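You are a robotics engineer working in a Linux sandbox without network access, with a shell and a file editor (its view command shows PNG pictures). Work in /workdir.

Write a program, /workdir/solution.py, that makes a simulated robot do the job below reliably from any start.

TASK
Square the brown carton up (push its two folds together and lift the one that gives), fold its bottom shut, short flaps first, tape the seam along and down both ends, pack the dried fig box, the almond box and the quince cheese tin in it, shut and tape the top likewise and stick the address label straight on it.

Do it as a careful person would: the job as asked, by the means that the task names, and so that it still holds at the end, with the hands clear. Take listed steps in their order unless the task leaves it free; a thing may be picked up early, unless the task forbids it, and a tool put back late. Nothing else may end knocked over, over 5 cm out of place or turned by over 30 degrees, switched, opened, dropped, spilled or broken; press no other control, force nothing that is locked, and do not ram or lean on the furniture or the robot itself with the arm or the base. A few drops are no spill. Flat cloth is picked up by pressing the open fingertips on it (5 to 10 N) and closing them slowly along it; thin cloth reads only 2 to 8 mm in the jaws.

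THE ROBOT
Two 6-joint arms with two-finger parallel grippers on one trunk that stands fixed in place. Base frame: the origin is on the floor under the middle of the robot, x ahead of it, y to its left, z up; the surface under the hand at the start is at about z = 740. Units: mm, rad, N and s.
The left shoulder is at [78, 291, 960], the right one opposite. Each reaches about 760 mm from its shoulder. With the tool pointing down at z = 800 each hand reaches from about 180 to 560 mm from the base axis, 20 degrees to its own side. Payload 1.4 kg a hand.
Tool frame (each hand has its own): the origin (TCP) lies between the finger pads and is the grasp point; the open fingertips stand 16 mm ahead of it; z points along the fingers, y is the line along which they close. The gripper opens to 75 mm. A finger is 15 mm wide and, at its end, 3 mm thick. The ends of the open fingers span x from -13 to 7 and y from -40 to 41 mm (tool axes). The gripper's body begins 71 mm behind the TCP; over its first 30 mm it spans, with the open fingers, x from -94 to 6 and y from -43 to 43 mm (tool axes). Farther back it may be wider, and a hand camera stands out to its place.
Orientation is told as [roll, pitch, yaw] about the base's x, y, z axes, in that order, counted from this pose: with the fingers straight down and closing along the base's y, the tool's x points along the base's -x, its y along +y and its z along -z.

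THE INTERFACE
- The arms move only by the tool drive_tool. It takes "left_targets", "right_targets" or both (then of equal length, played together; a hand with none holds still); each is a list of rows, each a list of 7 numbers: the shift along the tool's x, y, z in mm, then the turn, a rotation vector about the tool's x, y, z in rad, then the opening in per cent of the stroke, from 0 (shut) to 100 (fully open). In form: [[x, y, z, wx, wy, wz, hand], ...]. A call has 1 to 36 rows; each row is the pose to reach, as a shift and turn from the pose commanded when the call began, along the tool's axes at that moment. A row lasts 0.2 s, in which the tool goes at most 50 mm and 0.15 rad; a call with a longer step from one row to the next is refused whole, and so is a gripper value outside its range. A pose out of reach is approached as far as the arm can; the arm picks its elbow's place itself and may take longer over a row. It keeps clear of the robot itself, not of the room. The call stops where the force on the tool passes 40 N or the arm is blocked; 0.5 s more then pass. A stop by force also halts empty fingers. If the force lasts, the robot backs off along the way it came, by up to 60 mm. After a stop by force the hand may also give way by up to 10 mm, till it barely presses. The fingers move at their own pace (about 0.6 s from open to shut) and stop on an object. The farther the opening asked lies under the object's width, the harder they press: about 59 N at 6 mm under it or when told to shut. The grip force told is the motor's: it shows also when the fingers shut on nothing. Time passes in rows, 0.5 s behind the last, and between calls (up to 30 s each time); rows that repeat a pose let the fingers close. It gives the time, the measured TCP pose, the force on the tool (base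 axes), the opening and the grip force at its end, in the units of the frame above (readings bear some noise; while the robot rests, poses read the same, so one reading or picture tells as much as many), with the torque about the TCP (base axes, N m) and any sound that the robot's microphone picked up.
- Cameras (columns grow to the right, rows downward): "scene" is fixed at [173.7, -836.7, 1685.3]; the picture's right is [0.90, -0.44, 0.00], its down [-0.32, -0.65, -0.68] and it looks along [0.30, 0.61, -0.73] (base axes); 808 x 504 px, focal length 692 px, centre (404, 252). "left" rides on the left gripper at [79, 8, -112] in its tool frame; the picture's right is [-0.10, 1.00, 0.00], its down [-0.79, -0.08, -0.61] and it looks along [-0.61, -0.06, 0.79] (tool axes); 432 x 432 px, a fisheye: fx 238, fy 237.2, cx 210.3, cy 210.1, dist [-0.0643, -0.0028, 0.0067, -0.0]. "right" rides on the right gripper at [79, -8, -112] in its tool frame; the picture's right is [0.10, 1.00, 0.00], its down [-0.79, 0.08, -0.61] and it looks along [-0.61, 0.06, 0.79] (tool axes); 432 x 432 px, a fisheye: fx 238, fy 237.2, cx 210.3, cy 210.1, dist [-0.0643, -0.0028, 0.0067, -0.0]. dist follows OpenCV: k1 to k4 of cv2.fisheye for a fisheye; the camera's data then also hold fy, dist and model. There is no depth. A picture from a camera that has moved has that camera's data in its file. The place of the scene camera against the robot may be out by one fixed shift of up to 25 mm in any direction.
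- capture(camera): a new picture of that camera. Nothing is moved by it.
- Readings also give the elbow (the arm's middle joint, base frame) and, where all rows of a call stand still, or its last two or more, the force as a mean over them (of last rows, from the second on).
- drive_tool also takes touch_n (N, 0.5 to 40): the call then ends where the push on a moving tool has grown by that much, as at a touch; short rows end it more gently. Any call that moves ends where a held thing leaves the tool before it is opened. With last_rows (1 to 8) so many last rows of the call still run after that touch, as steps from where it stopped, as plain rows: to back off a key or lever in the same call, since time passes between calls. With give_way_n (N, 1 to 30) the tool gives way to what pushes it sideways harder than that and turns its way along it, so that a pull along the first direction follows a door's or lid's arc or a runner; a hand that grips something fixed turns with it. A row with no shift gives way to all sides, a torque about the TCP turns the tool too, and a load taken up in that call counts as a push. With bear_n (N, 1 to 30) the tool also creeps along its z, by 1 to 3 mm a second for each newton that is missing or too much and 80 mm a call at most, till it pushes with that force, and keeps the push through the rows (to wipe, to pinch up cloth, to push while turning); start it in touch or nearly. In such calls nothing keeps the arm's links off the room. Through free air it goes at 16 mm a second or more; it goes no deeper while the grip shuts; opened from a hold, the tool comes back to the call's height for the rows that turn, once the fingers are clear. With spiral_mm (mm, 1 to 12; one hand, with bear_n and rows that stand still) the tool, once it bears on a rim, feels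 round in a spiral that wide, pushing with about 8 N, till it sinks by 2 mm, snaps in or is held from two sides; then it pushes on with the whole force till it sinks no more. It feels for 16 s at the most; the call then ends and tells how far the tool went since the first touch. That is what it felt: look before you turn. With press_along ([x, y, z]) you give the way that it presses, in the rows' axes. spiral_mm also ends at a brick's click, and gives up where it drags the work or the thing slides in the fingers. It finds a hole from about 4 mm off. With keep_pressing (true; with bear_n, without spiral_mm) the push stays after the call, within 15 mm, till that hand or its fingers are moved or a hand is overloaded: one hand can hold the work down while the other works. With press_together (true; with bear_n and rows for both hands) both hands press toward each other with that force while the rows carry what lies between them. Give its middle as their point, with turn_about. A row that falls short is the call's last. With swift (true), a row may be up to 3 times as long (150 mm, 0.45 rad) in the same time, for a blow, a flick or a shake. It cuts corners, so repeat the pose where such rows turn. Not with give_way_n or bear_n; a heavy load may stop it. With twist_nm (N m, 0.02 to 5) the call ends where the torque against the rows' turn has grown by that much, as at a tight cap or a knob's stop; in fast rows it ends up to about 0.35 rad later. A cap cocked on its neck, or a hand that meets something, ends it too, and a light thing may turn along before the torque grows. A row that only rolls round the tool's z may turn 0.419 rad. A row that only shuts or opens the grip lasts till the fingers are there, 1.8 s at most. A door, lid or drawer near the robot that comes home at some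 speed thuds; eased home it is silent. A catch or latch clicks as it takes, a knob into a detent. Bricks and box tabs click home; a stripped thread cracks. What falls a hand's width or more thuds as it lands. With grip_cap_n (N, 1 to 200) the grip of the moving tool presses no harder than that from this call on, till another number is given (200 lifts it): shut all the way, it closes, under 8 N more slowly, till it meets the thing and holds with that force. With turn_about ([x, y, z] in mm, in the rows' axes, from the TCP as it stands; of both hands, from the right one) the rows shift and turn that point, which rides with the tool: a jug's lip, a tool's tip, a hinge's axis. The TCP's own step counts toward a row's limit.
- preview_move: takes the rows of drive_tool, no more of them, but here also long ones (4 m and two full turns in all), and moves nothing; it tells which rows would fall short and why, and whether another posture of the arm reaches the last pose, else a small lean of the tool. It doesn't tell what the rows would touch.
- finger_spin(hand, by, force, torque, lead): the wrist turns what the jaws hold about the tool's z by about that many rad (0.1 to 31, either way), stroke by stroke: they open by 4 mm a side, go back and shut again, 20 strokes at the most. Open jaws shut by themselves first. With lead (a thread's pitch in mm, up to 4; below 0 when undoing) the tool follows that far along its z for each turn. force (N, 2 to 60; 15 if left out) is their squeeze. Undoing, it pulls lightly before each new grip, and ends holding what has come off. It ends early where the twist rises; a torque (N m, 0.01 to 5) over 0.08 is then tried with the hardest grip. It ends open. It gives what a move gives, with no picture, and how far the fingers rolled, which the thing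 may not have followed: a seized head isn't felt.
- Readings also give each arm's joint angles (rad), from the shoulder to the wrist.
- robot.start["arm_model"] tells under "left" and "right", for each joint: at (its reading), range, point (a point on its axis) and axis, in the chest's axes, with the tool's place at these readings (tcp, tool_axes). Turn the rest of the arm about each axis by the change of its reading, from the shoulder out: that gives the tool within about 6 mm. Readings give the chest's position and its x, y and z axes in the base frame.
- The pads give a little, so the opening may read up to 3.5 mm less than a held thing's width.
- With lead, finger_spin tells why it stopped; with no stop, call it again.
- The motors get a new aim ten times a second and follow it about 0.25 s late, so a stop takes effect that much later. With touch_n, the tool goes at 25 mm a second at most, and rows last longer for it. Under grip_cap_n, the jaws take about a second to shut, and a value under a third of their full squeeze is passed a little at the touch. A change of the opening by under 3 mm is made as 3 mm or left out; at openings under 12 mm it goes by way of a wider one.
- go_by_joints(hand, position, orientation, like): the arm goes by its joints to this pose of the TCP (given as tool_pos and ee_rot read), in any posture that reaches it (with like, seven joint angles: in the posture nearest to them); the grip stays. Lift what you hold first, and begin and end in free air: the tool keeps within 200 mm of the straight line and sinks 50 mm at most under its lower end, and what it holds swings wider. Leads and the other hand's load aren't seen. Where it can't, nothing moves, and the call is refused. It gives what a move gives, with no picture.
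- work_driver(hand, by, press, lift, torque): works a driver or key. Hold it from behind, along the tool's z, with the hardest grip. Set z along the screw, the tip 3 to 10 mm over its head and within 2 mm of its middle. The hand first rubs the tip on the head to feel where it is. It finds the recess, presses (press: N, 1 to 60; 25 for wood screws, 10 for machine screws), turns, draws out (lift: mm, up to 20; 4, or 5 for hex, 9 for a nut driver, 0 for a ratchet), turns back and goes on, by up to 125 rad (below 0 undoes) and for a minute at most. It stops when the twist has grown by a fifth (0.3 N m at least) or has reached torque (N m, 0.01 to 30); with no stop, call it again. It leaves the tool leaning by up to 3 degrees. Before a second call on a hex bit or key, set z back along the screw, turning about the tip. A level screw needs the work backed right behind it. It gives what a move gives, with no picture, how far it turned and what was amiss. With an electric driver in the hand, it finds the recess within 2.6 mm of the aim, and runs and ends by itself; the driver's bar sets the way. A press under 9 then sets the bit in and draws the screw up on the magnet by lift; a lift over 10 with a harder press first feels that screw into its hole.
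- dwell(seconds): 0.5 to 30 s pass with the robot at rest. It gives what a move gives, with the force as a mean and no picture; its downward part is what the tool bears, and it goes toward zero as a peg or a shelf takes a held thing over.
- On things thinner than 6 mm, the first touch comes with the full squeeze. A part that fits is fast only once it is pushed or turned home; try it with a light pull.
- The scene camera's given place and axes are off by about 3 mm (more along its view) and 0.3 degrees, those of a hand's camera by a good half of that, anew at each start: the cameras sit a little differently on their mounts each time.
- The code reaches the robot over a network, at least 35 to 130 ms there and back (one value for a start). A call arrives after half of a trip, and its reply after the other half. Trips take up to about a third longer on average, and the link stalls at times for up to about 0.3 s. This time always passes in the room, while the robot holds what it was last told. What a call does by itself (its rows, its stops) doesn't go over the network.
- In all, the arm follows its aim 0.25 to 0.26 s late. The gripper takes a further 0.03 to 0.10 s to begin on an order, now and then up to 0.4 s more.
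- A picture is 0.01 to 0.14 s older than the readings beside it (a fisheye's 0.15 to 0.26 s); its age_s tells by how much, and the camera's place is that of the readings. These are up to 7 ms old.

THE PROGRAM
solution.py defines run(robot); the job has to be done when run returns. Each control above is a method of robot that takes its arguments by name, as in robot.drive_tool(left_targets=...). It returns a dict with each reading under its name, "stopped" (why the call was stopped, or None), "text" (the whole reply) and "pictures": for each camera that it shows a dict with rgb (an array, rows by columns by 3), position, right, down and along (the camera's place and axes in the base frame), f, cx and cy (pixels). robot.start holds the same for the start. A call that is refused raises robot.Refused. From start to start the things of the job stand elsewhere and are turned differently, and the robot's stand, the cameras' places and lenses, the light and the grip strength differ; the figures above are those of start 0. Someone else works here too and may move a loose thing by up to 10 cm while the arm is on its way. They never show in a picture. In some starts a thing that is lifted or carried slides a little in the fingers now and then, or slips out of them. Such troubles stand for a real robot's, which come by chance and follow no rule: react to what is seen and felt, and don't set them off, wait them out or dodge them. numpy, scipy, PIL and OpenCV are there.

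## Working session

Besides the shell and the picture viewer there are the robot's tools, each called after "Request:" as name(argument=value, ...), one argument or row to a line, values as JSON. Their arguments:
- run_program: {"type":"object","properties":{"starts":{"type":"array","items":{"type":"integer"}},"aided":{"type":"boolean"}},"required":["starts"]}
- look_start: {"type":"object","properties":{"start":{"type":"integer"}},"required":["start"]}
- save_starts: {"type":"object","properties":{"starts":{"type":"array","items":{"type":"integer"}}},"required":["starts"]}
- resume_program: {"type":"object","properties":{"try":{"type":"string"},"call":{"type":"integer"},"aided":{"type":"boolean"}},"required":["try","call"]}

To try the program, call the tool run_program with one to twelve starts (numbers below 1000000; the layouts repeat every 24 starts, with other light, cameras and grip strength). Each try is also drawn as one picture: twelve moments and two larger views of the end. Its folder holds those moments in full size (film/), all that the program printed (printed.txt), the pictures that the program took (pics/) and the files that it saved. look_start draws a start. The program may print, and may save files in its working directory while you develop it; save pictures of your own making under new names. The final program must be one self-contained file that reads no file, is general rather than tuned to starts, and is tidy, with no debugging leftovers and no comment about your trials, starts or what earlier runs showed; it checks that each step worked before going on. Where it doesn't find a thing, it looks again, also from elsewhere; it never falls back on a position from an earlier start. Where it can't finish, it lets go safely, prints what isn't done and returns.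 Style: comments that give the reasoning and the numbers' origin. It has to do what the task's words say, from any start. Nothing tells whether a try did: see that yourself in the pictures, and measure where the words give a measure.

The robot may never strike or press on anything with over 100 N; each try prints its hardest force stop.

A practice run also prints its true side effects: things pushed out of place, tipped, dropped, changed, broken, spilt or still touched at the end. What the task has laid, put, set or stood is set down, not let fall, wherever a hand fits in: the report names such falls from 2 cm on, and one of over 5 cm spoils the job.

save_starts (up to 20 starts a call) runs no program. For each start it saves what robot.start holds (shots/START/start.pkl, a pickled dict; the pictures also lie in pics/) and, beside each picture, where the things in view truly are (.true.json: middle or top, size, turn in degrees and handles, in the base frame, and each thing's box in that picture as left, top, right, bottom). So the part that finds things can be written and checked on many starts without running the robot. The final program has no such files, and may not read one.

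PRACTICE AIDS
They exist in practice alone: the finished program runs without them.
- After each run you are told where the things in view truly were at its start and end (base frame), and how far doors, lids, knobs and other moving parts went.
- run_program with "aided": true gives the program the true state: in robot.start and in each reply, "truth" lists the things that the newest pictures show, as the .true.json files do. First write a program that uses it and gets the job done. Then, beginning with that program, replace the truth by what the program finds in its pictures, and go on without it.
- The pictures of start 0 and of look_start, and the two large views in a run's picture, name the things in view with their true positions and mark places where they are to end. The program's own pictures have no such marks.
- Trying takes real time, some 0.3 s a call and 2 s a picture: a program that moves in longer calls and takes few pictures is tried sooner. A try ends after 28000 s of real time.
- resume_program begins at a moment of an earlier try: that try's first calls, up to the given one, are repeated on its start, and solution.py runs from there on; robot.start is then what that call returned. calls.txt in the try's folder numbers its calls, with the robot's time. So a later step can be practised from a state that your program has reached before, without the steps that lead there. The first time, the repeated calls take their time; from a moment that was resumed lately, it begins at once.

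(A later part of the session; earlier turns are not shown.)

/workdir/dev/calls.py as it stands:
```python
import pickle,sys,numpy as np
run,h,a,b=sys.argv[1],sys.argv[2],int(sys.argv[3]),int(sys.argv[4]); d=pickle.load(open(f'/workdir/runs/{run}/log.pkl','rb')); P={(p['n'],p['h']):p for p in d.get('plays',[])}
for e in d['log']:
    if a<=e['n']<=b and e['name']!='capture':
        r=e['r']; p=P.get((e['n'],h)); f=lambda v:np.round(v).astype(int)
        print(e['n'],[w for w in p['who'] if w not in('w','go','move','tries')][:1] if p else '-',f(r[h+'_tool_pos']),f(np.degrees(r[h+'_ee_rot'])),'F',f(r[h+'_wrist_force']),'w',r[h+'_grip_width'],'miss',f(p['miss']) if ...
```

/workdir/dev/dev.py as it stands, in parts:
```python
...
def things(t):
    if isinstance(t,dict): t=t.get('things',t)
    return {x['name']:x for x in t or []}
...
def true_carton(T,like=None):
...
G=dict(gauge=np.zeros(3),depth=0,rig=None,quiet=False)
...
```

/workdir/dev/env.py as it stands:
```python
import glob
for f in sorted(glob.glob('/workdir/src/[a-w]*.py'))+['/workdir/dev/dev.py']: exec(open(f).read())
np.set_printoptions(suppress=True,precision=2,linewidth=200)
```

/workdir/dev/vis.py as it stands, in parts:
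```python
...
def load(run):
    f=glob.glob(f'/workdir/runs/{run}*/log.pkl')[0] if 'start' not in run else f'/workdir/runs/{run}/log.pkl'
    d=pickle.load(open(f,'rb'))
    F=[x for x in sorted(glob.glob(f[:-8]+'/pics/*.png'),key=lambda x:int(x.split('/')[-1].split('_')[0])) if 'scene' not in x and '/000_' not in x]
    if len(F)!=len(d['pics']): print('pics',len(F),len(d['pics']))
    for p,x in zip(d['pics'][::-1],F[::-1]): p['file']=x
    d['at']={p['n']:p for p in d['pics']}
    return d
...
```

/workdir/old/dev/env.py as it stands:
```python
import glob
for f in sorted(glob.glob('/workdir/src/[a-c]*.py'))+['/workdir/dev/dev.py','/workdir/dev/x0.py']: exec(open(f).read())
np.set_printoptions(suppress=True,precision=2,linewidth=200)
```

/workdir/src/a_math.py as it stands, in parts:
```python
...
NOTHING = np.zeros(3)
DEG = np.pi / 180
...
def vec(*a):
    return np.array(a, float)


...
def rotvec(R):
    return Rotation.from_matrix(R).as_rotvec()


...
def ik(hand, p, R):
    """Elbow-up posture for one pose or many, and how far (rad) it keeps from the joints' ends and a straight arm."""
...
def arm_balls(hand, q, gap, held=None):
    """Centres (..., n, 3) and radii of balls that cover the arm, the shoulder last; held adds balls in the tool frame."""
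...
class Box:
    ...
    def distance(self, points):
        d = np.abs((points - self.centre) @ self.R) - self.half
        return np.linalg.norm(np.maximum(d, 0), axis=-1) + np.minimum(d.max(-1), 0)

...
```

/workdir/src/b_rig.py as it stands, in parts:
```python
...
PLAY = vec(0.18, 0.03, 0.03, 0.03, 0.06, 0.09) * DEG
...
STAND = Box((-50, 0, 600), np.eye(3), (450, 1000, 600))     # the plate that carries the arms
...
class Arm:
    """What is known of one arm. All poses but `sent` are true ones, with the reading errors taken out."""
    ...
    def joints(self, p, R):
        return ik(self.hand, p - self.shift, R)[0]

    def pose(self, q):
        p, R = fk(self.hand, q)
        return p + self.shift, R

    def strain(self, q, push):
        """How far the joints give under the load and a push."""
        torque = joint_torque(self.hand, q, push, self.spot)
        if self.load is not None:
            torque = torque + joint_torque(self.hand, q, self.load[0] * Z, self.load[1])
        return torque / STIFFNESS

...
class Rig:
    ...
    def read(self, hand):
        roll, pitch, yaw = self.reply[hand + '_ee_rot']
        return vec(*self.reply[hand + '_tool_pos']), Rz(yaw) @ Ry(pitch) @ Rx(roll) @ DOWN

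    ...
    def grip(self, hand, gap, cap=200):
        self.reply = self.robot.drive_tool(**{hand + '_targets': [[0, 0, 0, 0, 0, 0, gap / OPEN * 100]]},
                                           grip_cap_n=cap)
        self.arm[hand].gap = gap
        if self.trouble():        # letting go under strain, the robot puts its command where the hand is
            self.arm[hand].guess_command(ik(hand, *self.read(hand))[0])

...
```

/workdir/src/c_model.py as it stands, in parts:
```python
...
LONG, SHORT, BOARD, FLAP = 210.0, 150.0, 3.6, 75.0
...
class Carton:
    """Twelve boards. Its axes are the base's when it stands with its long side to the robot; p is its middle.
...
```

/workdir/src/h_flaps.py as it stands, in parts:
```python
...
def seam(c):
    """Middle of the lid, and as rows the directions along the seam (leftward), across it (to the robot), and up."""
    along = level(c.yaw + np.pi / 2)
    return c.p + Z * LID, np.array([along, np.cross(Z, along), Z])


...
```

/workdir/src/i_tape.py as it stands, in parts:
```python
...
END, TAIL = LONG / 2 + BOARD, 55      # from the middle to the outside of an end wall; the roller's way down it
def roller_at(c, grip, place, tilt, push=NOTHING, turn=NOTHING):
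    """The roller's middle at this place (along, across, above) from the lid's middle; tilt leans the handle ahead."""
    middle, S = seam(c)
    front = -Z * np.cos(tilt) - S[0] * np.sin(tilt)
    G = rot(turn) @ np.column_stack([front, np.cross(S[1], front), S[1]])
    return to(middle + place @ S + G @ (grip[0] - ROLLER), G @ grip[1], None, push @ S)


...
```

View /workdir/v/s.png

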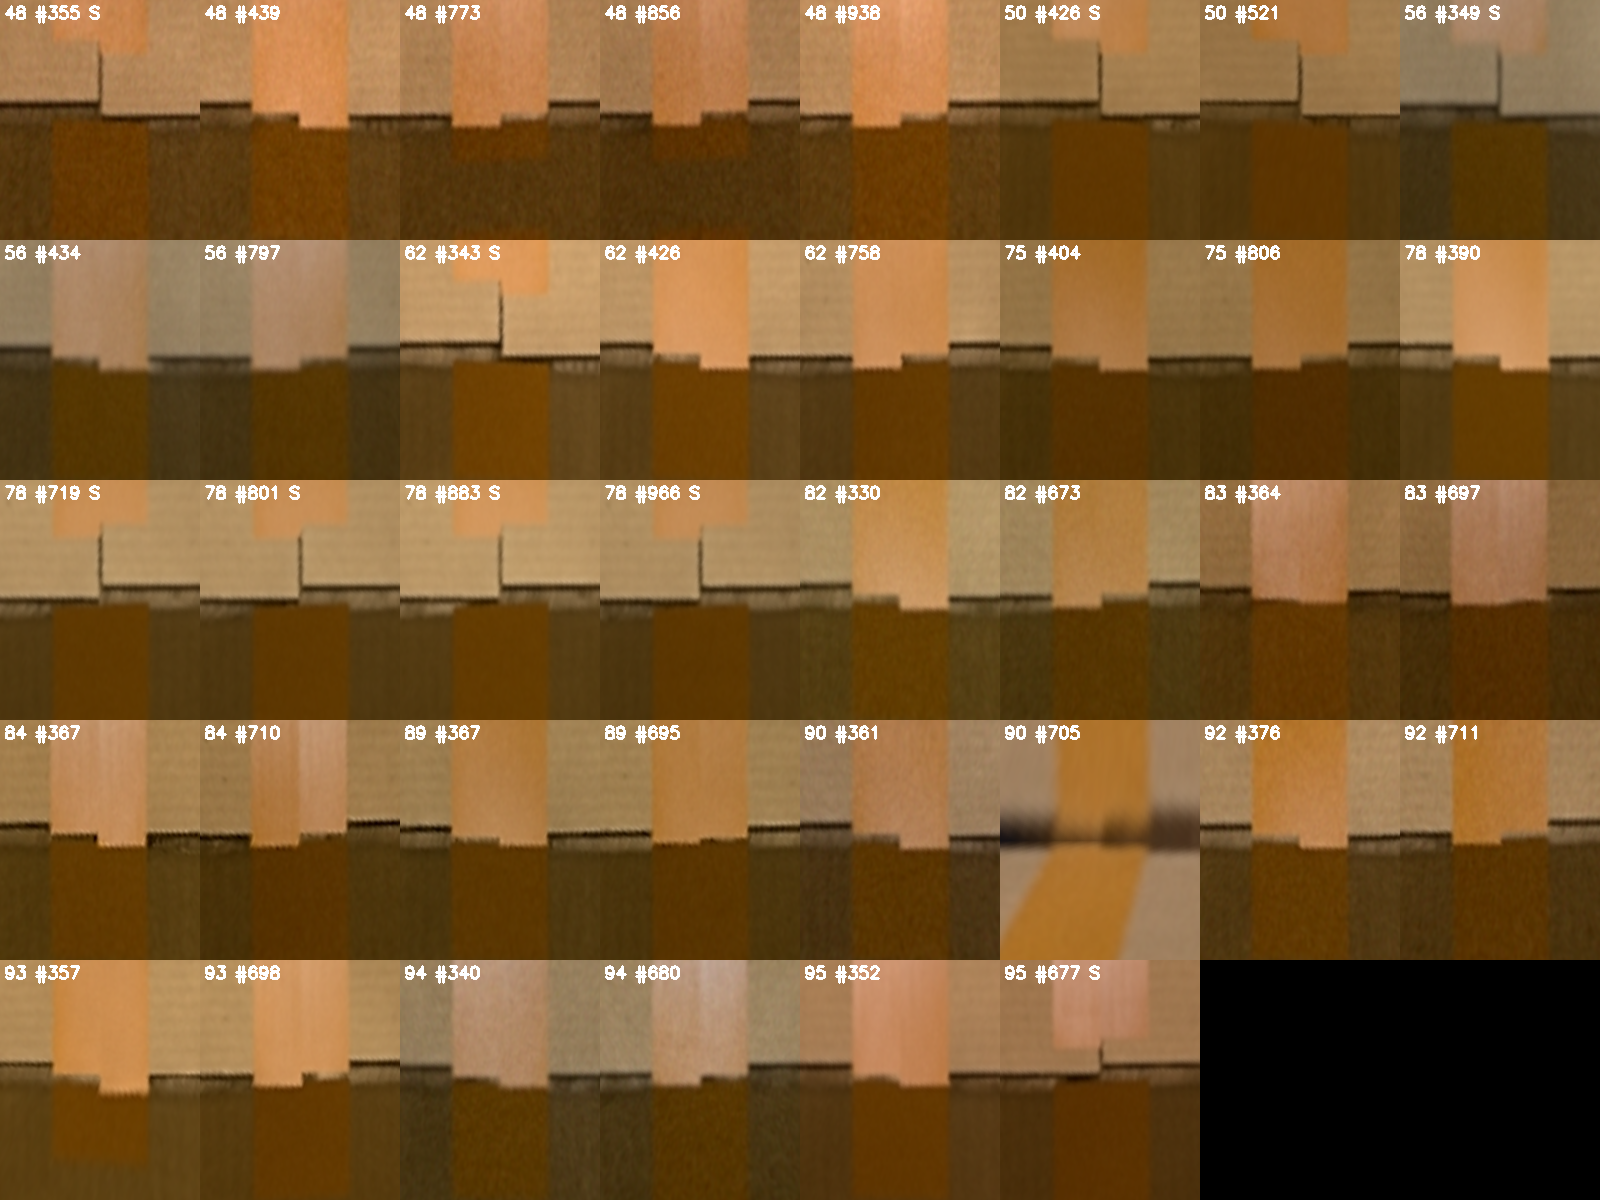

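```bash
cd /workdir && cat > dev/rips.py <<'E'
# rips.py run : read place (along, height) and rips in each stroke of lay_tape
exec(open('/workdir/dev/vis.py').read())
for pat in sys.argv[1:]:
  for f in sorted(glob.glob(f'/workdir/runs/{pat}*/log.txt')):
    run=f.split('/')[-2]; d=pickle.load(open(f[:-3]+'pkl','rb')); L=open(f).read(); R={e['n']:e['r'] for e in d['log']}
    for a,b in re.findall(r'lay_tape .*?#(\d+)\n(?:.*\n)*?  tear_off .*#(\d+)',L):
        a,b=int(a),int(b); pic=[p for p in d['pics'] if p['n']<=a and p['cam']=='right'][-1]; A=Arm('right'); A.__dict__.update(pic['arm'])
        c=Carton(**pic['prior']); middle,S=seam(c); out=[]; tot=0
        for p in d['plays']:
            if p['h']=='right' and a+2<p['n']<=b and 'roll' in p['who']:
                P,Q=A.pose(p['read']+A.offset-PLAY*p['sense']); x=S@(P+Q@A.spot-middle)
                h=R[p['n']].get('heard') or ''; tot+=h.count('rip'); w=R[p['n']]['right_grip_width']
                out.append(f"{x[0]:.0f},{x[2]:.0f}"+'r'*h.count('rip')+'S'*h.count('snap')+('W' if w>22.5 else ''))
        print(run[9:],'B' if c.p[2]>830 else 'T',tot,' '.join(out))
E
python3 dev/rips.py 087_start7 087_start8[23] 087_start9[235] 085_start48 085_start56; cat > /tmp/c.py <<'E'
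exec(open('/workdir/dev/vis.py').read())
print(END,LONG,SHORT)
d=load('087_start78'); pic=[p for p in d['pics'] if p['n']<=672 and p['cam']=='right'][-1]; A=Arm('right'); A.__dict__.update(pic['arm']); c=Carton(**pic['prior']); m,S=seam(c)
for t,z,tilt in ((-END-12,-40,0),(-END+20,12,0),(-20,12,0),(35,12,38),(65,12,60),(END-10,12,85),(END-10,12,73),(END+12,-30,85)):
    w=roller_at(c,A.grip,vec(t,0,z),tilt*DEG); q=A.joints(w[0],w[1]); out=[]
    for k in (0,2):
        dq=A.strain(q,S[k])-A.strain(q,NOTHING); p,R=A.pose(q+dq); out.append(np.round(S@(p+R@A.spot-w[0]-w[1]@A.spot),1))
    print(round(t),z,tilt,*out,np.round(q/DEG))
E
python3 /tmp/c.py
```

```text
75 B 16 -106,-23rrr -100,4r -103,2 -92,8 -84,9 -72,8 -71,7r -58,7 -30,7r 1,6rr 35,6rr 65,5r 92,5rr 102,6 107,6 111,7 114,6 120,4 128,-9 126,-15r 125,-21 119,-30r 117,-55r
75 T 0 -107,-21 -98,2 -102,2 -93,7 -82,9 -70,9 -71,7 -59,6 -32,6 -0,5 37,5 65,6 95,7 99,17 108,18 114,18 121,7 127,4 125,-12 124,-28 125,-27 124,-50
75 T 15 -108,-21rr -109,-8 -108,-4 -102,4 -93,7 -85,7 -73,6 -71,5r -58,5r -31,5r 1,4rr 32,4rr 65,4rr 91,4r 100,6 105,6 108,5 118,3 123,-3 126,-8 123,-4 126,-23r 125,-33r 122,-54r
78 B 14 -108,-25r -108,-10r -106,-0 -99,7 -89,8 -78,8 -76,7r -58,6r -30,6r -0,5rr 36,5rr 65,4rr 93,4r 101,6 107,6 110,6 117,3 124,-5 127,-10 124,-16 121,-27r 117,-27 115,-48r
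78 T 13 -110,-20rr -110,-11 -109,-3 -103,3 -90,6 -78,6 -75,4r -60,4 -31,3r -0,3rr 32,3rr 64,3rr 92,4 100,5 104,5 108,5 117,-2 120,-6 124,-10 120,-9 121,-24rS 120,-29r 118,-54r
78 T 13 -110,-22rr -111,-10 -108,-0 -105,4 -88,8 -75,8 -74,6r -59,6 -31,6r 0,5rr 35,4rr 64,4r 93,4r 102,6 106,5 110,5 119,-2 122,-6 121,-8 122,-24rS 121,-30r 119,-50r
78 T 14 -109,-20rr -111,-10 -107,0 -101,7 -90,8 -77,8 -75,6r -58,6r -32,6r 1,5rr 36,4rr 65,3rr 95,3 102,4 107,4 109,4 119,-3 124,-8 121,-7 123,-24rS 123,-29r 120,-56r
78 T 13 -110,-27r -110,-7r -108,-1 -107,1 -86,8 -74,8 -72,6r -59,6 -31,6r 0,5rr 34,4rr 66,3rr 93,3 100,5 110,5 114,4 121,-4 124,-9 123,-11 122,-24rS 122,-28r 121,-55r
82 B 14 -110,-27rr -111,-12r -109,3 -108,4 -103,10 -89,12 -76,12 -75,10r -60,10 -31,10r 1,10rr 33,9rr 62,9rr 90,10r 100,11 105,11 109,11 119,4 123,-3 122,-11 122,-27r 112,-28 113,-48r
82 T 14 -110,-20r -111,-9r -113,-5 -109,4 -105,10 -92,13 -78,13 -76,11r -59,11r -31,11r 2,10rr 34,9rr 63,8rr 93,9r 104,11 106,11 110,10 118,7 123,0 128,-5 124,-10 124,-23r 123,-24 121,-56r
83 B 15 -108,-21rr -108,-10 -104,2 -95,8 -86,9 -74,9 -73,7r -59,7r -30,7r 1,7rr 32,7rr 65,7rr 94,7rr 102,9 106,9 112,9 119,3 124,-1 127,-5 125,-12 123,-25r 115,-27 114,-53r
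83 T 14 -109,-20rr -109,-9 -106,1 -101,5 -89,8 -75,8 -74,7r -57,6r -29,7r 1,6rr 35,6rr 65,6rr 94,7r 101,8 108,9 113,7 120,2 124,-2 128,-5 125,-10 126,-24r 124,-27 123,-57r
92 B 15 -108,-19rr -108,-6r -107,5 -93,14 -85,14 -72,15 -72,12r -59,12 -33,12r 4,12rr 38,11rr 67,9rr 95,8r 104,10 111,10 115,10 124,3 128,-2 132,-5 127,-20 126,-24r 121,-24r 119,-50r
92 T 14 -109,-19rr -110,-8 -112,-7 -107,3 -97,11 -88,11 -75,10 -74,9r -57,9r -29,9r -0,9rr 34,8rr 65,8rr 92,8r 102,10 106,11 112,10 120,3 123,-1 128,-5 124,-10 124,-23 122,-27r 121,-57r
93 B 13 -109,-23r -109,-9r -110,-0 -105,5 -103,10 -91,13 -79,12 -77,11r -57,10r -30,10r 0,9rr 34,9rr 66,8rr 93,8r 104,9 108,9 112,10 120,2 125,-4 123,-10 122,-28 115,-26r 115,-49
93 T 16 -110,-18rr -110,-9r -113,-4 -112,6 -108,11 -93,19 -78,18 -76,17r -59,17r -29,17r 3,16rr 34,14rr 67,11r 96,9rr 102,10 106,11 111,10 118,10 127,2r 132,-8 130,-14 129,-23r 126,-25 125,-57r
95 B 13 -107,-19r -108,-10r -109,-3 -103,6 -96,12 -87,12 -74,12 -75,10r -59,10 -33,10r 2,9rr 35,8rr 64,7r 95,7rr 103,8 109,8 113,8 120,2 125,-2 128,-7 125,-13 123,-25r 116,-25 116,-49r
95 T 14 -110,-20rr -110,-11 -112,-5 -105,6 -94,11 -80,11 -75,9r -60,9r -29,9r -1,8rr 34,7rr 65,7rr 91,7r 102,10 106,9 112,8 120,2 124,-4 123,-8 123,-26rS 122,-27 121,-51r
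48 B 15 -111,-21r -112,-7r -109,3 -107,3 -89,11 -77,10 -76,9r -58,9r -34,8r 2,8rr 39,8rr 64,7r 92,8r 101,9 108,9 113,8 119,2 122,-1 128,-4 121,-9 121,-22rS 115,-21r 114,-50rr
48 B 14 -112,-21r -113,-8r -109,4 -108,4 -86,11 -74,11 -74,10r -63,9 -30,9r 2,9rr 39,8rr 65,8r 93,8rr 103,9 111,9 116,5 119,2 124,0 129,-5 122,-14 122,-19r 117,-25r 116,-44r
48 T 13 -111,-18rr -112,-7 -113,-0 -109,5 -103,12 -94,12 -82,12 -78,11r -58,10r -30,11r 1,10rr 40,9rr 69,8rr 94,8r 103,9 108,10 112,10 121,2 125,-3 119,2 120,-0r 118,-0 118,-2
48 T 12 -112,-17rr -113,-9 -111,3 -108,7 -95,12 -81,11 -78,10r -59,10r -32,10r -0,9rr 37,9rr 66,8rr 94,8r 104,9 108,10 114,7 121,1 125,-5 119,0 119,-1 118,-1 117,-3
48 T 14 -112,-18rr -113,-7 -110,4 -108,7 -93,12 -79,12 -76,10r -59,10r -32,10r 2,9rr 39,9rr 66,8rr 93,7r 102,9 109,9 118,2 123,-3 118,-1 122,-23 121,-27r 120,-53r
56 B 14 -108,-23r -108,-9r -108,2 -96,12 -88,12 -76,13 -75,11r -57,11r -31,11r 4,10rr 39,9rr 66,8r 91,7r 100,9 107,9 111,9 119,5 123,1 128,-2 133,-0 137,-0 142,-0 126,-9rS 125,-15 122,-31r 119,-52r
56 B 15 -111,-23r -111,-11r -108,6 -107,6 -94,13 -85,13 -75,13 -74,11r -57,11r -29,11r 0,11rr 37,9rr 64,8rr 91,8r 100,9 108,10 115,8 120,2 123,-2 129,-7 123,-14 123,-18r 118,-28r 118,-52r
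56 T 15 -110,-24r -111,-10r -112,-5 -107,3 -105,6 -92,11 -80,10 -76,9r -57,9r -30,9r 2,8rr 36,7rr 67,7rr 91,6r 102,8 106,8 110,8 118,3 123,-2 127,-6 125,-6r 124,-19 123,-29r 121,-55r
108.6 210.0 150.0
-121 -40 0 [9.7 0.8 1. ] [ 1.  -7.7  9.9] [  6.   1. 153. -69.  91.  -0.]
-89 12 0 [9.8 0.2 2. ] [ 1.9 -7.4 10.6] [ 12.  -9. 146. -52.  98.  -1.]
-20 12 0 [10.6 -0.8  3.8] [ 3.7 -6.8 10.7] [ 26.  -4. 143. -53. 112.  -2.]
35 12 38 [11.7 -3.1  0.9] [ 0.6 -2.5  5.5] [ 54.  23. 117. -54. 137. -41.]
65 12 60 [ 9.1 -2.9 -1.1] [-1.2 -1.1  6. ] [ 61.  43.  97. -54. 143. -63.]
99 12 85 [ 5.9 -2.4 -0.6] [-0.6 -0.4  7.8] [ 66.  67.  72. -49. 147. -86.]
99 12 73 [ 7.2 -2.5 -1.2] [-1.2 -0.6  7.1] [ 65.  58.  79. -49. 147. -75.]
121 -30 85 [ 6.  -2.4 -0.4] [-0.4 -0.5  7.9] [ 67.  78.  60. -48. 149. -86.]
```

```bash
cd /workdir && cat > /tmp/g.py <<'E'
exec(open('/workdir/dev/vis.py').read())
for pat in sys.argv[1:]:
  for f in sorted(glob.glob(f'/workdir/runs/{pat}*/log.txt')):
    run=f.split('/')[-2]; d=load(run); L=open(f).read()
    for a in map(int,re.findall(r'lay_tape .*?#(\d+)\n',L)):
        pic=[p for p in d['pics'] if p['n']<=a and p['cam']=='right'][-1]; nxt=[p for p in d['pics'] if p['n']>a and p['cam']=='right'][0]
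        A=Arm('right'); A.__dict__.update(pic['arm']); B=Arm('right'); B.__dict__.update(nxt['arm'])
        T=things(pic['truth']); t=T.get('red tape gun'); c=Carton(**pic['prior']); m,S=seam(c); tc=true_carton(T,c)
        p,R=B.pose(pic['reading']+B.offset); G=R@B.grip[1].T; hub=p-G@B.grip[0]
        cen=hub-G@vec(36.5,10.5,0)
        gauge=pickle.loads(d['marks'][0][2])['gauge']
        print(run[9:],a,'grip',np.round(B.grip[0]-A.grip[0],1),np.round(rotvec(B.grip[1]@A.grip[1].T)/DEG,1),'centre est-true',np.round(S@(cen-t['centre']-gauge),1) if t else None, 'carton est-true',np.round(S@(c.p-tc.p-gauge),1) if tc else None, {k:v for k,v in t.items() if k in('tilt','yaw','tipped','lean')} if t else '')
print(t)
E
python3 /tmp/g.py 087_start7 087_start9[235]; python3 dev/calls.py 087_start75 right 686 694;  python3 dev/calls.py 087_start75 right 757 761; python3 dev/calls.py 087_start75 left 680 688
```

```text
75 356 grip [ 1.1 -0.7 -2.5] [ 0.  -0.7  0. ] centre est-true [ 0.8 -4.   0.8] carton est-true [-7.3 -8.5  0.7] {'yaw': 58.0, 'tilt': 90}
75 689 grip [0. 0. 0.] [0. 0. 0.] centre est-true [ 1.  15.7 -2.2] carton est-true [-6.2 -2.4 -0.3] {'yaw': 5.0, 'tilt': 102}
75 757 grip [ 2.6 -0.4 -1.4] [ 0.  -0.7  0. ] centre est-true [ 0.4 -4.4 -0.1] carton est-true [-5.5 -2.9  0.9] {'yaw': 60.0, 'tilt': 90}
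78 343 grip [ 0.7  0.6 -0.5] [ 0.  -0.9  0. ] centre est-true [-0.4 -3.8 -2.4] carton est-true [-5.7 -4.8 -0.8] {'yaw': -179.0, 'tilt': 90}
78 672 grip [2.7 0.8 0.6] [ 0.  -0.7  0. ] centre est-true [ 0.1 -4.7 -2.8] carton est-true [-4.6  1.  -0.9] {'yaw': 178.0, 'tilt': 89}
78 755 grip [ 0.6  0.8 -0.3] [ 0.  -0.4  0. ] centre est-true [ 0.4 -4.1 -3.4] carton est-true [-4.1  0.2 -0.9] {'yaw': 167.0, 'tilt': 90}
78 837 grip [-0.3  0.6  0.2] [ 0.  -0.5  0. ] centre est-true [ 0.1 -4.6 -3.4] carton est-true [-4.3 -0.2 -0.2] {'yaw': -165.0, 'tilt': 90}
78 919 grip [0.4 0.5 0.6] [ 0.  -0.3  0. ] centre est-true [ 0.  -4.8 -3.5] carton est-true [-4.5  0.  -0.6] {'yaw': -169.0, 'tilt': 90}
92 329 grip [-1.9  0.3  4.5] [ 0.  -4.3  0. ] centre est-true [-0.3 -6.2 -0.1] carton est-true [-5.  -7.8 -0.5] {'yaw': 1.0, 'tilt': 94}
92 662 grip [0.6 0.  1.9] [ 0.  -0.8  0. ] centre est-true [ 0.  -6.   0.1] carton est-true [-3.1 -2.7 -0.9] {'yaw': -54.0, 'tilt': 90}
93 309 grip [-0.7  1.   0.4] [ 0.  -1.1  0. ] centre est-true [-1.2 -5.3  1.9] carton est-true [-5.3 -3.6 -0.2] {'yaw': 27.0, 'tilt': 91}
93 649 grip [-2.   0.5  2.2] [ 0.  -1.3  0. ] centre est-true [-1.1 -6.2  0.8] carton est-true [-3.7 -0.2 -0.1] {'yaw': 41.0, 'tilt': 90}
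95 304 grip [-0.7  1.4  1.8] [ 0.  -1.1  0. ] centre est-true [ 0.7 -9.1  1.4] carton est-true [-6.8 -7.9  0.2] {'yaw': 40.0, 'tilt': 91}
95 631 grip [0.2 1.3 0.9] [ 0.  -0.9  0. ] centre est-true [ 0.  -8.5  0.6] carton est-true [-4.4 -1.9 -0.5] {'yaw': 30.0, 'tilt': 91}
{'name': 'red tape gun', 'centre': [474.0, -313.0, 940.0], 'size': [307.0, 125.0, 58.0], 'yaw': 30.0, 'tilt': 91, 'foot_top_z': [786.0, 1094.0], 'handles': [[472.0, -296.0, 1034.0]]}
686 - [ 482 -306  949] [ 11 -87  -6] F [-2  0 -2] w 21.8 miss  
687 ['travel'] [ 483 -296  948] [  5 -87   0] F [-2 -1 -2] w 21.8 miss [-5  0 -8] 
688 ['settle'] [ 484 -296  958] [ -9 -89  14] F [ 2 -1 -6] w 21.8 miss [2 0 1] 
690 ['roll'] [ 482 -276  954] [  7 -89   1] F [ 1 -1 -7] w 21.8 miss [-2  1 -2] 
691 ['roll'] [ 483 -271  957] [-11 -90  18] F [-1  0 -6] w 21.8 miss [ 1 -1  0] 
692 ['roll'] [ 480 -256  989] [ 148  -89 -141] F [-3 -6 -2] w 21.8 miss [2 5 8] 
693 ['roll'] [ 483 -247 1013] [ 155  -88 -146] F [-4 -3 -2] w 21.8 miss [10 16 21] 
694 ['roll'] [ 482 -247 1013] [-99 -90 108] F [-4  0  0] w 21.8 miss [12 14 18] 
758 ['roll'] [ 483 -277  955] [ -4 -89  11] F [-6 -2 -2] w 21.8 miss [-1  1  0] 
759 ['roll'] [ 482 -272  953] [ -7 -88  13] F [-2 -1 -3] w 21.8 miss [-3 -1 -2] 
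760 ['roll'] [ 485 -256  992] [-153  -89  159] F [-3 -8 -2] w 21.8 miss [ 5  4 10] rip, rip
761 ['roll'] [ 485 -256 1004] [-76 -89  82] F [-4 -4 -3] w 21.8 miss [ 8  4 14] 
680 - [289 330 986] [-1  2  2] F [1 0 0] w 75.0 miss  
681 ['travel'] [438 -48 942] [ -3 -29 -85] F [-8  6 -2] w 72.0 miss [-2  0  1] 
682 ['settle'] [442 -51 942] [ -2 -30 -86] F [-6  4 -3] w 72.0 miss [ 2 -3  2] 
684 ['hold_shut'] [440 -52 917] [ -3 -29 -85] F [ 2 -1  1] w 72.0 miss [ 0 -1  0] 
685 ['hold_shut'] [438 -47 870] [ -3 -28 -85] F [ 0  1 15] w 40.9 miss [ 0  5 -8] 
686 ['hold_shut'] [437 -48 870] [ -3 -28 -85] F [ 1 -1 17] w 40.8 miss [-1  5 -1] 
687 - [437 -48 870] [ -3 -28 -85] F [ 2 -1 17] w 40.8 miss  
688 - [437 -48 870] [ -3 -28 -85] F [ 1  0 18] w 40.8 miss  
```

```bash
cd /workdir && for r in 074 080 081 085 087; do echo "== $r"; dev/S $r | grep -B0 -E '^[0-9]|left tool|not in|slides' | awk '/^[0-9]/{h=$1" "$2; next} {print h, $0}' | cut -c1-110; done; cat src/f_look.py
```

```text
== 074
0 x --
1 tfold --
2 btape     take almond#65: almond is not in left hand 
2 btape     take almond#79: almond is not in left hand 
2 btape     take almond#92: almond is not in left hand 
2 btape     take almond#106: almond is not in left hand 
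2 btape     take almond#119: almond is not in left hand 
2 btape --
5 x --
5 x     put#456: row 4 (left hand): held thing left tool
6 tfold --
== 080
2 over --
8 x     take tin#65: tin is not in right hand 
8 x --
10 fig --
10 fig     put#368: row 25 (right hand): held thing left tool 
10 fig --
11 label --
12 x --
13 btape --
15 x --
16 x     put#68: row 10 (right hand): held thing left tool 
16 x --
17 x     take fig#443: fig is not in left hand 
17 x --
18 x     take tin#65: tin is not in right hand 
18 x --
== 081
25 over --
26 x     put#83: row 8 (left hand): held thing left tool 
26 x --
26 x     take tin#655: tin is not in right hand 
26 x --
27 x --
28 fig --
35 x --
35 x     take tin#486: tin is not in right hand 
35 x --
36 x     take fig#92: fig is not in left hand 
36 x --
37 x --
45 x --
== 085
49 x --
50 fig --
50 fig     take gun#449: row 6 (right hand): held thing left tool 
50 fig --
52 x     take tin#65: row 5 (right hand): held thing left tool
53 x --
55 x     put#718: row 5 (right hand): held thing left tool 
55 x --
56 x --
56 x     bend_long#689: flap is not in left hand 
56 x --
57 fig --
61 x --
62 x     take fig#80: fig is not in left hand 
62 x --
64 x     take almond#566: almond is not in left hand 
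== 087
75 x     put#97: row 6 (left hand): held thing left tool 
75 x --
78 done --
82 x --
83 x     take tin#65: tin is not in right hand 
83 x --
90 x --
91 over     take gun#280: row 7 (right hand): held thing left tool 
91 over --
92 x     take tin#65: tin is not in right hand 
92 x --
92 x     take gun#297: row 5 (right hand): held thing left tool 
92 x --
93 x --


# ---------------------------------------------------------------- looking

# Postures that see the table's middle with each joint at widely different angles, which tells their errors apart.
# The last one looks at the arm's own side.
SURVEY = np.array([[0.81, 0.85, 0.87, 1.3, 1.89, 0.57], [0.05, -0.24, 2.65, 0.05, 0.96, 1.11],
                   [0.08, 0.9, 1.1, 1.32, 0.95, 1.65], [0.13, 0.53, 1.26, 1.32, 0.96, -1.5],
                   [1.04, 0.29, 2.01, 0.54, 2.02, -1.7], [1.14, 0.45, 1.91, 1.12, 2.49, -0.48],
                   [-0.15, 0.0, 1.75, 1.0, 1.5, 0.0]])
OWNER = {'fig': 'left', 'almond': 'left', 'label': 'left', 'leaflet': 'right', 'tin': 'right', 'gun': 'right'}


def snap(rig, hand, of_held=False):
    """A picture from where the hand is. What the hands hold is masked out, unless the picture is of that."""
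    arm, data = rig.arm[hand], rig.robot.capture(camera=hand)['pictures'][hand]
    R = camera_axes(data) @ arm.fixing[1].T
    reading = ik(hand, data['position'] - R @ arm.fixing[0], R)[0] - PLAY * arm.sense
    balls = [(*arm_balls(h, rig.posture(h), rig.opening(h), None if of_held else rig.arm[h].held), rig.arm[h].shift) for h in HANDS]
    return Picture(data, arm, reading, (np.vstack([c + shift for c, _, shift in balls]), np.concatenate([r for _, r, _ in balls])))


def aim_camera(rig, hand, target, side, distance):
    """Points a hand's camera at the target, from as near to this side and distance as the arm allows."""
    # The fingers fill the lower half of the picture, so the target is put 20 degrees above its middle.
    arm, sight = rig.arm[hand], vec(-np.sin(18 * DEG), 0, np.cos(18 * DEG))
    wish = axes(-unit(side), Z + 0.3 * unit(mount(hand) - target) * vec(1, 1, 0))
    gap = arm.gap if arm.width else OPEN

    def plan(a, b, roll, scale):
        ray = wish @ rot(vec(a, b, 0)) @ Rz(roll)
        R = ray @ axes(sight, X).T
        return [to(target - ray[:, 2] * distance * scale - R @ arm.fixing[0], R, gap)]

    options = [(np.hypot(a, b) / 120 + abs(roll) / 900 + abs(scale - 1), a * DEG, b * DEG, roll * DEG, scale)
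               for a, b, roll, scale in product(range(-45, 46, 15), range(-45, 46, 15), range(-180, 180, 45), (1, 0.8, 1.2))]
    rig.travel(hand, *plan(*rig.choose(hand, options, plan, rig.room(), gap, room=25)[1]))
    rig.wait(0.5)


def view(rig, hand, *target):
    aim_camera(rig, hand, *target)
    return snap(rig, hand)


def survey(rig):
    """Calibrates the arms and finds everything. Till then the hands keep above 90 mm and away from the back."""
    rig.things = {'low': Box((600, 0, TABLE), np.eye(3), (900, 1400, 180)), 'back': Box((900, 0, 800), np.eye(3), (520, 1400, 460))}
    rig.travel('left', to(*fk('left', SURVEY[-1])))
    for aside in (0, 0.2, -0.2):
        pictures = []
        for hand in ('right', 'left'):
            for q in SURVEY:
                rig.travel(hand, to(*rig.arm[hand].pose(q + vec(aside, 0, 0, 0, 0, 0)), OPEN))
                rig.wait(0.5)
                pictures.append(snap(rig, hand))
            rig.arm[hand].wood = np.median([picture.table_colour() for picture in pictures[-len(SURVEY):]], 0)
        rig.carton = calibrate_on_carton(rig.arm, pictures)
        for hand in HANDS:
            rig.arm[hand].aim = rig.at(hand)
        if rig.carton:
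            break
    else:
        raise GiveUp('the flat carton was not found')
    rig.table = table_top(pictures)
    found = {name: locate([picture for picture in pictures if picture.hand == OWNER[name]], name) for name in KINDS}
    for name in KINDS:
        found[name] = found[name] or locate([picture for picture in pictures if picture.hand != OWNER[name]], name)
        if not found[name] and name != 'leaflet':
            found[name] = search(rig, OWNER[name], name, vec(480, 300 * SIDE[OWNER[name]], TABLE))
    found['leaflet'] = found['leaflet'] or rig.things['back']
    rig.things = found


def search(rig, hand, name, near):
    """Looks for a thing from above this place, then over the rest of the table."""
    side = SIDE[hand]
    for target in (near, vec(400, 400 * side, TABLE), vec(620, 300 * side, TABLE), vec(480, 0, TABLE)):
        thing = locate([view(rig, hand, target, vec(-0.3, 0, 1), 290)], name)
        if thing:
            return thing
    raise GiveUp(f'the {name} was not found')


def find(rig, hand, name):
    """Finds a thing anew from where the hand is. The step begins again if it no longer lies as planned for."""
    last = rig.things[name]
    thing = locate([snap(rig, hand)], name, last)
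    if not thing:
        way = to(*rig.arm[hand].aim, rig.arm[hand].gap)
        thing = search(rig, hand, name, last.p)
    else:
        way = None
    turn = 0 if name == 'tin' else wrap(thing.yaw - last.yaw, np.pi if name in GOODS else 2 * np.pi)
    rig.things[name] = thing.at(thing.p, last.yaw + turn)
    if norm(thing.p - last.p) > 20 or abs(turn) > 12 * DEG:
        raise Retry(f'the {name} keeps being moved')
    if way:
        rig.come(hand, way)
    return rig.things[name]


def look(rig, hand):
    """Finds the carton anew. A flap that is seen face on does not show its angle, so bent flaps take two views.

    A lid that was pressed shut is either held by tape or has sprung open again; the first view, from an end, tells.
    """
    c, sightings, flaps = rig.carton, [], sorted(rig.touched - {'lid'})
    states = [c.sealed(), c.sprung()] if 'lid' in rig.touched else [c]
    for side in (vec(-0.45, 0.8 * SIDE[hand], 0.75), vec(-0.7, 0.1 * SIDE[hand], 1), vec(0, SIDE[hand], 0.7)):
        picture = view(rig, hand, c.p + 20 * Z, side, 360)
        fits = [fit for fit in (carton_in(picture, k, flaps) for k in states) if fit]
        fit = max(fits, key=lambda fit: fit.share) if fits else astray(picture, c)
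        if fit:
            rig.carton = fit.carton
            sightings.append((picture, fit.carton.but(flaps=c.flaps)))
        if len(sightings) > bool(flaps):
            break
    if not sightings:
        raise GiveUp('the carton was not found again')
    for wall in flaps:
        rig.carton = rig.carton.bent(wall, swing(sightings, wall))
    for picture, k in sightings[::-1] if flaps else ():
        rig.carton = refit(picture, k.but(flaps=rig.carton.flaps)).carton
    rig.touched = set()
    return rig.carton


def astray(picture, c):
    """The carton in a picture if it has been pushed far off or has tipped over a long side, or None."""
    spread = [6, 6, 2, 0.012, 0.012, 0.04]
    turned = [c.but(R=c.R @ Ry(turn)).levelled() for turn in (0, SQUARE, -SQUARE, np.pi)]
    fit = max((search_carton(picture, k, 200, 0.7, 12, spread) for k in turned), key=lambda fit: fit.score)
    return fit if fit.matched > 60 and fit.share > 0.65 else None


def confirm(rig, hand):
    """The last look before a touch, from where the hand is: its camera then errs as its fingertips do.

    The step begins again if the carton no longer stands as planned for.
    """
    before, way = rig.carton, to(*rig.arm[hand].aim, rig.arm[hand].gap)
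    fit = carton_near(snap(rig, hand), before)
    c = rig.carton = fit.carton if fit else look(rig, hand)
    if norm(c.p - before.p) > 20 or norm(rotvec(c.R @ before.R.T)) > 8 * DEG:
        raise Retry('the carton keeps being moved')
    if not fit:
        rig.come(hand, way)
    return c
```

```bash
cd /workdir && for r in 085_start50 087_start92 080_start10 085_start55; do echo "== $r"; grep -n -B8 -A16 -E 'RETRY.*left the tool' runs/$r/log.txt | grep -vE 'choose . 1.00' | cut -c1-150 | head -34; done; sed -n '/^class Thing/,/^class /p;/^KINDS/,/^$/p' src/*.py | head -70; sed -n '/^def locate/,/^def /p' src/e_find.py
```

```text
== 085_start50
164-tape ([452 -94] 5d) t=1052 #443
168-  take right gun ([-80 -28  -6] R) t=1052 #443
169-     [#449] gun@[ 417 -585]34 err [ 0.7 -2.2 -1. ] -0.2
170-   STOP #452 stopped in row 6 (right hand): the held thing left the tool; the commanded pose is now the measured one
171:  !!RETRY stopped in row 6 (right hand): the held thing left the tool; the commanded pose is now the measured one
173-     [#457 r] c=[446 -98 869] yaw -0.8 skew 88 UP n90 l90 f90 r90 m138 s0.61 | err [-1 -1 -3] [-0.2  0.6 -0. ] sk0 -0 -4 0 -4
177-  take right gun ([-80 -28  -6] R) t=1081 #457
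178-     [#460] gun@[ 421 -599]33 err [ 0.7 -2.  -0.5] 0.3
179-  hold_shut  t=1100 #465
181-     [#469 l] c=[ 447 -100  873] yaw -0.5 skew 88 UP n90 l90 f90 r90 m136 s0.77 | err [ 1 -3  2] [-0.4  0.   0.3] sk0 -0 -4 0 -4
182-  lay_tape . t=1112 #474
184-    hold_beside (([466 173 980] R . [ 0  1 -5]) ([466 204 968] R . [0 0 0]) ([466 191 913] R . [ 0 -4  0]) ([466 217 913] R . [0 0 0])) t=1158 #49
185-       choose l 0.53 (-10 -14d -18d 30d)
186-  tear_off . t=1187 #505
187-put right gun@[ 421 -599]33 t=1215 #514
== 087_start92
120-== mark bfold call 292 t=651 cpu 20
121-tape ([452 -94] 5d) t=651 #292
125-  take right gun ([-80 -28  -6] R) t=651 #292
126-     [#297] gun@[ 420 -587]34 err [ 0.5 -0.7 -0.7] 0.4
127-   STOP #301 stopped in row 5 (right hand): the held thing left the tool; the commanded pose is now the measured one
128:  !!RETRY stopped in row 5 (right hand): the held thing left the tool; the commanded pose is now the measured one
130-     [#305 r] c=[448 -86 870] yaw 4.4 skew 88 UP n48 l92 f41 r96 m212 s0.71 | err [ 0  1 -1] [ 0.2  0.6 -0.5] sk0 2 3 2 2
134-  take right gun ([-80 -28  -6] R) t=676 #305
135-     [#308] gun@[ 451 -585]38 err [ 1.1 -1.1 -1.3] -1.9
136-  !!RETRY the gun keeps being moved
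138-     [#311 r] c=[448 -86 870] yaw 4.5 skew 88 UP n48 l92 f41 r96 m210 s0.70 | err [ 0  2 -1] [ 0.2  0.7 -0.4] sk0 2 3 2 2
142-  take right gun ([-80 -28  -6] R) t=686 #311
143-     [#314] gun@[ 451 -584]40 err [ 0.8 -0.7 -0.7] 0.1
144-  hold_shut  t=703 #319
== 080_start10
129-  lay_tape . t=740 #330
131-    hold_beside (([446 178 993] R . [ 0  1 -5]) ([444 210 981] R . [0 0 0]) ([445 197 926] R . [ 0 -4  0]) ([443 223 926] R . [0 0 0])) t=788 #349
132-       choose l 0.58 (-10 -21d -18d 30d)
133-  tear_off . t=812 #361
134-   >> #367 t=829 heard : snap
135-put right gun@[ 415 -590]35 t=830 #368
136-   STOP #369 stopped in row 25 (right hand): the held thing left the tool; the commanded pose is now the measured one
137:  !!RETRY stopped in row 25 (right hand): the held thing left the tool; the commanded pose is now the measured one
139-     [#374 r] c=[446 -96 870] yaw 2.4 skew 88 UP n90 l90 f90 r90 m141 s0.61 | err [-1  1 -2] [-0.1  0.1  0.2] sk0 -0 -4 -0 -4
140-     [#374 r] NO FIT | true c=[448 -99 871] yaw 2.2 skew 88 UP n90 l94 f90 r94 LOW n2 l? f1 r0
141-taped  t=845 #374
143-     [#377 r] c=[446 -96 870] yaw 2.5 skew 88 UP n90 l90 f90 r90 m148 s0.62 | err [ 0  1 -1] [0.  0.3 0.3] sk0 -0 -4 -0 -4
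146-== mark btape call 386 t=865 cpu 42
147-tumble  t=865 #386
149-   choose r 0.99 ((-15 35d 45d))
151-   choose r 0.99 ((-40 35d 45d))
153-   choose r 0.99 ((-65 35d 45d))
== 085_start55
281-     [#711] label (array([1.9, 5. , 1.2]), -0.3) true (array([  4.7, -34.1,   0.3]), -0.7)
282-== mark label call 711 t=1633 cpu 61
283-return_gun  t=1633 #711
285-  take right gun ([-95 -28  -6] R) t=1633 #711
286-     [#715] gun@[ 421 -590]34 err [-3.4 -3.3 -0.1] 0.2
287-  put right gun@[ 594 -356]5 t=1645 #718
288-   STOP #719 stopped in row 5 (right hand): the held thing left the tool; the commanded pose is now the measured one
289:  !!RETRY stopped in row 5 (right hand): the held thing left the tool; the commanded pose is now the measured one
291-     [#725 r] c=[ 459 -113  796] yaw 3.5 skew 93 UP n90 l90 f90 r90 m135 s0.59 | err [-1  0 -2] [-0.2  0.2 -0.2] sk1 -0 -4 -0 -1
293-  take right gun ([-95 -28  -6] R) t=1659 #725
294-     [#729] gun@[ 478 -549]25 err [-0.9 -3.8 -0.6] -0.2
295-  !!RETRY the gun keeps being moved
297-     [#733 r] c=[ 459 -114  796] yaw 3.3 skew 93 UP n90 l90 f90 r90 m134 s0.59 | err [-1  0 -1] [-0.2  0.3 -0.4] sk1 -0 -4 -0 -1
299-  take right gun ([-95 -28  -6] R) t=1675 #733
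300-     [#737] gun@[ 477 -549]25 err [-2.6 -4.1  0. ] 0.0
301-  put right gun@[ 594 -356]5 t=1688 #740
302-     [#748] gun@[ 598 -357]6 err [-1.7 -1.3  0.4] 0.9
303-== mark done call 748 t=1698 cpu 64
304-== mark x call 749 t=1701 cpu 64
305-The parcel is packed, taped and labelled.
KINDS = {
    'fig': Kind('purple', solid(NOTHING, GOODS['fig']), 18, SQUARE, (NOTHING, GOODS['fig'])),
    'almond': Kind('green', solid(NOTHING, GOODS['almond']), 17, SQUARE, (NOTHING, GOODS['almond'])),
    'tin': Kind('yellow', ring(26, 22, 24), 22, 0, (NOTHING, GOODS['tin'])),
    'label': Kind('white', lines(*(LABEL * (x, y, 0) / 2 for x, y in ((1, 1), (1, -1), (-1, -1), (-1, 1), (1, 1)))),
                  75, 0.87, (vec(14, 0, -36), (144, 120, 78))),
    'gun': Kind('red', joined(ring(37.5, 25), solid(vec(-125, -27, 0), (127, 21, 24))), 29, np.pi,
                (vec(-36.5, -10.5, 0), (310, 130, 58))),
    'leaflet': Kind('white', lines(vec(45, 210, 90), vec(0, 210, 0), vec(0, -210, 0), vec(45, -210, 90)), 1, 0.7,
                    (vec(97, 0, 132), (194, 420, 266))),
}

class Thing(Box):
    """The room that a thing on the table takes up, with the place p and the yaw of its own frame."""

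    def __init__(self, name, p, yaw):
        centre, size = KINDS[name].room
        super().__init__(p + Rz(yaw) @ centre, Rz(yaw), size)
        self.name, self.p, self.yaw = name, p, yaw

    def at(self, p, yaw):
        return Thing(self.name, p, yaw)


def fit_thing(picture, name, p, R, spread=(6, 6, 1.5, 0.005, 0.005, 0.12), blur=4.0):
    kind = KINDS[name]
    fit = refine(picture, kind.colour, lambda x: placed(kind.shape, p + x[:3], rot(x[3:]) @ R), np.zeros(6), spread, blur)
    fit.pose = p + fit.x[:3], rot(fit.x[3:]) @ R
    return fit


def guesses(picture, name):
    """Poses of a thing on the table that roughly explain the patches of its colour."""
    kind = KINDS[name]
    if name == 'leaflet':     # it runs into the wall's white, so all of the table's back is searched
        starts = [(vec(750, 0, kind.height), 260, 20)]
    else:
        top = kind.height + kind.shape[0][:, 2].mean()
        patches = [picture.onto(outline[::3, 0], top) for outline in picture.blobs(kind.colour)[:8]]
        starts = [(vec(*patch.mean(0)[:2], kind.height), 15, 5) for patch in patches
                  if 30 < np.ptp(patch, axis=0).max() < 190 and norm(patch.mean(0)[:2]) < 1000][:4]
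    return [(p + vec(*x[:2], 0), Rz(x[2])) for p, reach, step in starts
            for x in sweep(picture, kind.colour, placed(kind.shape, p, np.eye(3)), p, reach, kind.turn, step, 2)]


def locate(pictures, name, last=None):
    """The thing where the pictures agree best, or None. last is where it was seen before."""
    kind = KINDS[name]
    known = [(vec(*last.p[:2], kind.height), last.R)] if last else []
    fits = [fit_thing(picture, name, *pose, blur=5) for picture in pictures for pose in known + guesses(picture, name)]
    enough = len(kind.shape[0]) * (0.1 if kind.shape[2] else 0.3)       # a solid hides two thirds of its edges
    fits = [fit for fit in fits if fit.matched > enough and fit.share > (0.5 if last else 0.6)]
    if not fits:
        return None
    agree = lambda a: [b for b in fits if norm(a.pose[0] - b.pose[0]) < 15]
    best = max(max(map(agree, fits), key=lambda group: sum(fit.score for fit in group)), key=lambda fit: fit.score)
    p, yaw = best.pose[0], heading(best.pose[1][:, 0])
    return Thing(name, p, yaw if name == 'gun' else wrap(yaw, np.pi))


def lying_flat(xy, yaw):
    """At yaw 0 the fold that gives is on the right, and the flaps of the end UP point to the robot."""
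    return Carton(vec(*xy, TABLE + BOARD + SHORT / 2 * np.sin(FLAT)), Rz(yaw) @ Ry(-SQUARE), FLAT)


def fit_carton(picture, c, spread, blur=4.0):
    """spread: shift and turn, then the skew and the four upper flaps if they are to be fitted too."""
    def changed(x):
        x = np.r_[x, np.zeros(11 - len(x))]
        return Carton(c.p + x[:3], rot(x[3:6]) @ c.R, c.skew + x[6],
def locate(pictures, name, last=None):
    """The thing where the pictures agree best, or None. last is where it was seen before."""
    kind = KINDS[name]
    known = [(vec(*last.p[:2], kind.height), last.R)] if last else []
    fits = [fit_thing(picture, name, *pose, blur=5) for picture in pictures for pose in known + guesses(picture, name)]
    enough = len(kind.shape[0]) * (0.1 if kind.shape[2] else 0.3)       # a solid hides two thirds of its edges
    fits = [fit for fit in fits if fit.matched > enough and fit.share > (0.5 if last else 0.6)]
    if not fits:
        return None
    agree = lambda a: [b for b in fits if norm(a.pose[0] - b.pose[0]) < 15]
    best = max(max(map(agree, fits), key=lambda group: sum(fit.score for fit in group)), key=lambda fit: fit.score)
    p, yaw = best.pose[0], heading(best.pose[1][:, 0])
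    return Thing(name, p, yaw if name == 'gun' else wrap(yaw, np.pi))


def lying_flat(xy, yaw):
```

```bash
cd /workdir && sed -n '/^def arm_balls/,/^def apart/p' src/a_math.py; sed -n 1,75p src/a_math.py | grep -nE 'RANGE|def |MOUNT|LINK' ; cat > /tmp/b.py <<'E'
exec(open('/workdir/dev/vis.py').read())
for run in ('087_start78','087_start75','087_start83','087_start92','087_start89'):
  d=pickle.load(open(f'/workdir/runs/{run}/log.pkl','rb')); R={e['n']:e['r'] for e in d['log']}
  for p in d['plays']:
    if p['h']=='left' and 'square' in p['who']:
        if run[-2:]!='78' and not p.get('push',np.ones(3)).any(): continue
        q=ik('left',*p['sent'])[0] if 'sent' in p else None
        c,r=arm_balls('left',q,0); g=STAND.distance(c)-r; k=np.argmin(g[:-2])
        print(run[9:],p['n'],np.round(q/DEG),k,np.round(c[k]),round(g[k],1),[v[:60] for kk,v in R[p['n']].items() if 'out of reach' in kk])
print(p.keys())
E
python3 /tmp/b.py; grep -n "robot's body" runs/0[78]*/log.txt | cut -c1-170 | grep -v RETRY | head -20
```

```text
def arm_balls(hand, q, gap, held=None):
    """Centres (..., n, 3) and radii of balls that cover the arm, the shoulder last; held adds balls in the tool frame."""
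    p, R, points, turns = chain(hand, q)
    fingers = FINGER + vec(0, gap / 2, 0, 0)
    tool = np.vstack([fingers, fingers * vec(1, -1, 1, 1), PALM] + ([] if held is None else [held]))
    shoulder, elbow, fore, wrist = (points[..., i, :] for i in range(1, 5))
    knee = elbow + np.cross((fore - elbow) / FORE, turns[..., 1, :]) * 55      # the forearm is cranked at the elbow
    motor = -SIDE[hand] * turns[..., 4, :]
    links = ([(wrist - motor * 55, 38), ((fore + wrist) / 2, 36)]
             + [(knee + (fore - knee) * t, 38) for t in (1, 0.85, 0.7, 0.55, 0.4)] + [(knee + (fore - elbow) * 0.21, 56), (elbow, 56)]
             + [(shoulder + (elbow - shoulder) * t, 42) for t in (0.75, 0.5, 0.25, 0)])
    centres = np.concatenate([p[..., None, :] + np.einsum('...ij,kj->...ki', R, tool[:, :3]),
                              np.stack([c for c, _ in links], -2)], -2)
    return centres, np.r_[tool[:, 3], [r for _, r in links]]


class Box:
    """A block in the room: its middle, its axes as columns, and its full size."""

    def __init__(self, centre, R, size):
        self.centre, self.R, self.half = np.asarray(centre, float), R, np.asarray(size, float) / 2

    def distance(self, points):
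        d = np.abs((points - self.centre) @ self.R) - self.half
        return np.linalg.norm(np.maximum(d, 0), axis=-1) + np.minimum(d.max(-1), 0)

    def corners(self):
        signs = np.array([(i, j, k) for i in (-1, 1) for j in (-1, 1) for k in (-1, 1)])
        return self.centre + signs * self.half @ self.R.T


def apart(a, b):
33:def vec(*a):
37:def norm(v):
41:def unit(v):
45:def wrap(a, period=2 * np.pi):
49:def rot(v):
53:def rotvec(R):
57:def about(axis, angle):
69:def Rx(a):
73:def Ry(a):
runs/080_start13/log.txt:50:   >> #146 t=267 right hand out of reach, approached as far as the arm can : row 3 (row 3: the arm would meet the robot's body; short by 6.0 m
runs/080_start13/log.txt:58:   >> #166 t=306 right hand out of reach, approached as far as the arm can : row 2 (row 2: the arm would meet the robot's body; short by 5.0 m
runs/080_start13/log.txt:66:   >> #186 t=344 right hand out of reach, approached as far as the arm can : row 2 (row 2: the arm would meet the robot's body; short by 4.0 m
runs/080_start13/log.txt:74:   >> #206 t=382 right hand out of reach, approached as far as the arm can : row 2 (row 2: the arm would meet the robot's body; short by 5.0 m
runs/080_start13/log.txt:82:   >> #226 t=420 right hand out of reach, approached as far as the arm can : row 2 (row 2: the arm would meet the robot's body; short by 5.0 m
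runs/080_start13/log.txt:86:Stopped: row 2 (row 2: the arm would meet the robot's body; short by 5.0 mm and 0.0 rad).
runs/087_start78/log.txt:35:   >> #110 t=192 left hand out of reach, approached as far as the arm can : row 5 (row 5: the arm would meet the robot's body; short by 4.0 mm
runs/087_start78/log.txt:43:   >> #128 t=224 left hand out of reach, approached as far as the arm can : row 5 (row 5: the arm would meet the robot's body; short by 8.0 mmTraceback (most recent call last):
  File "/tmp/b.py", line 7, in <module>
    q=ik('left',*p['sent'])[0] if 'sent' in p else None
      ~~^^^^^^^^^^^^^^^^^^^
TypeError: ik() takes 3 positional arguments but 7 were given
```

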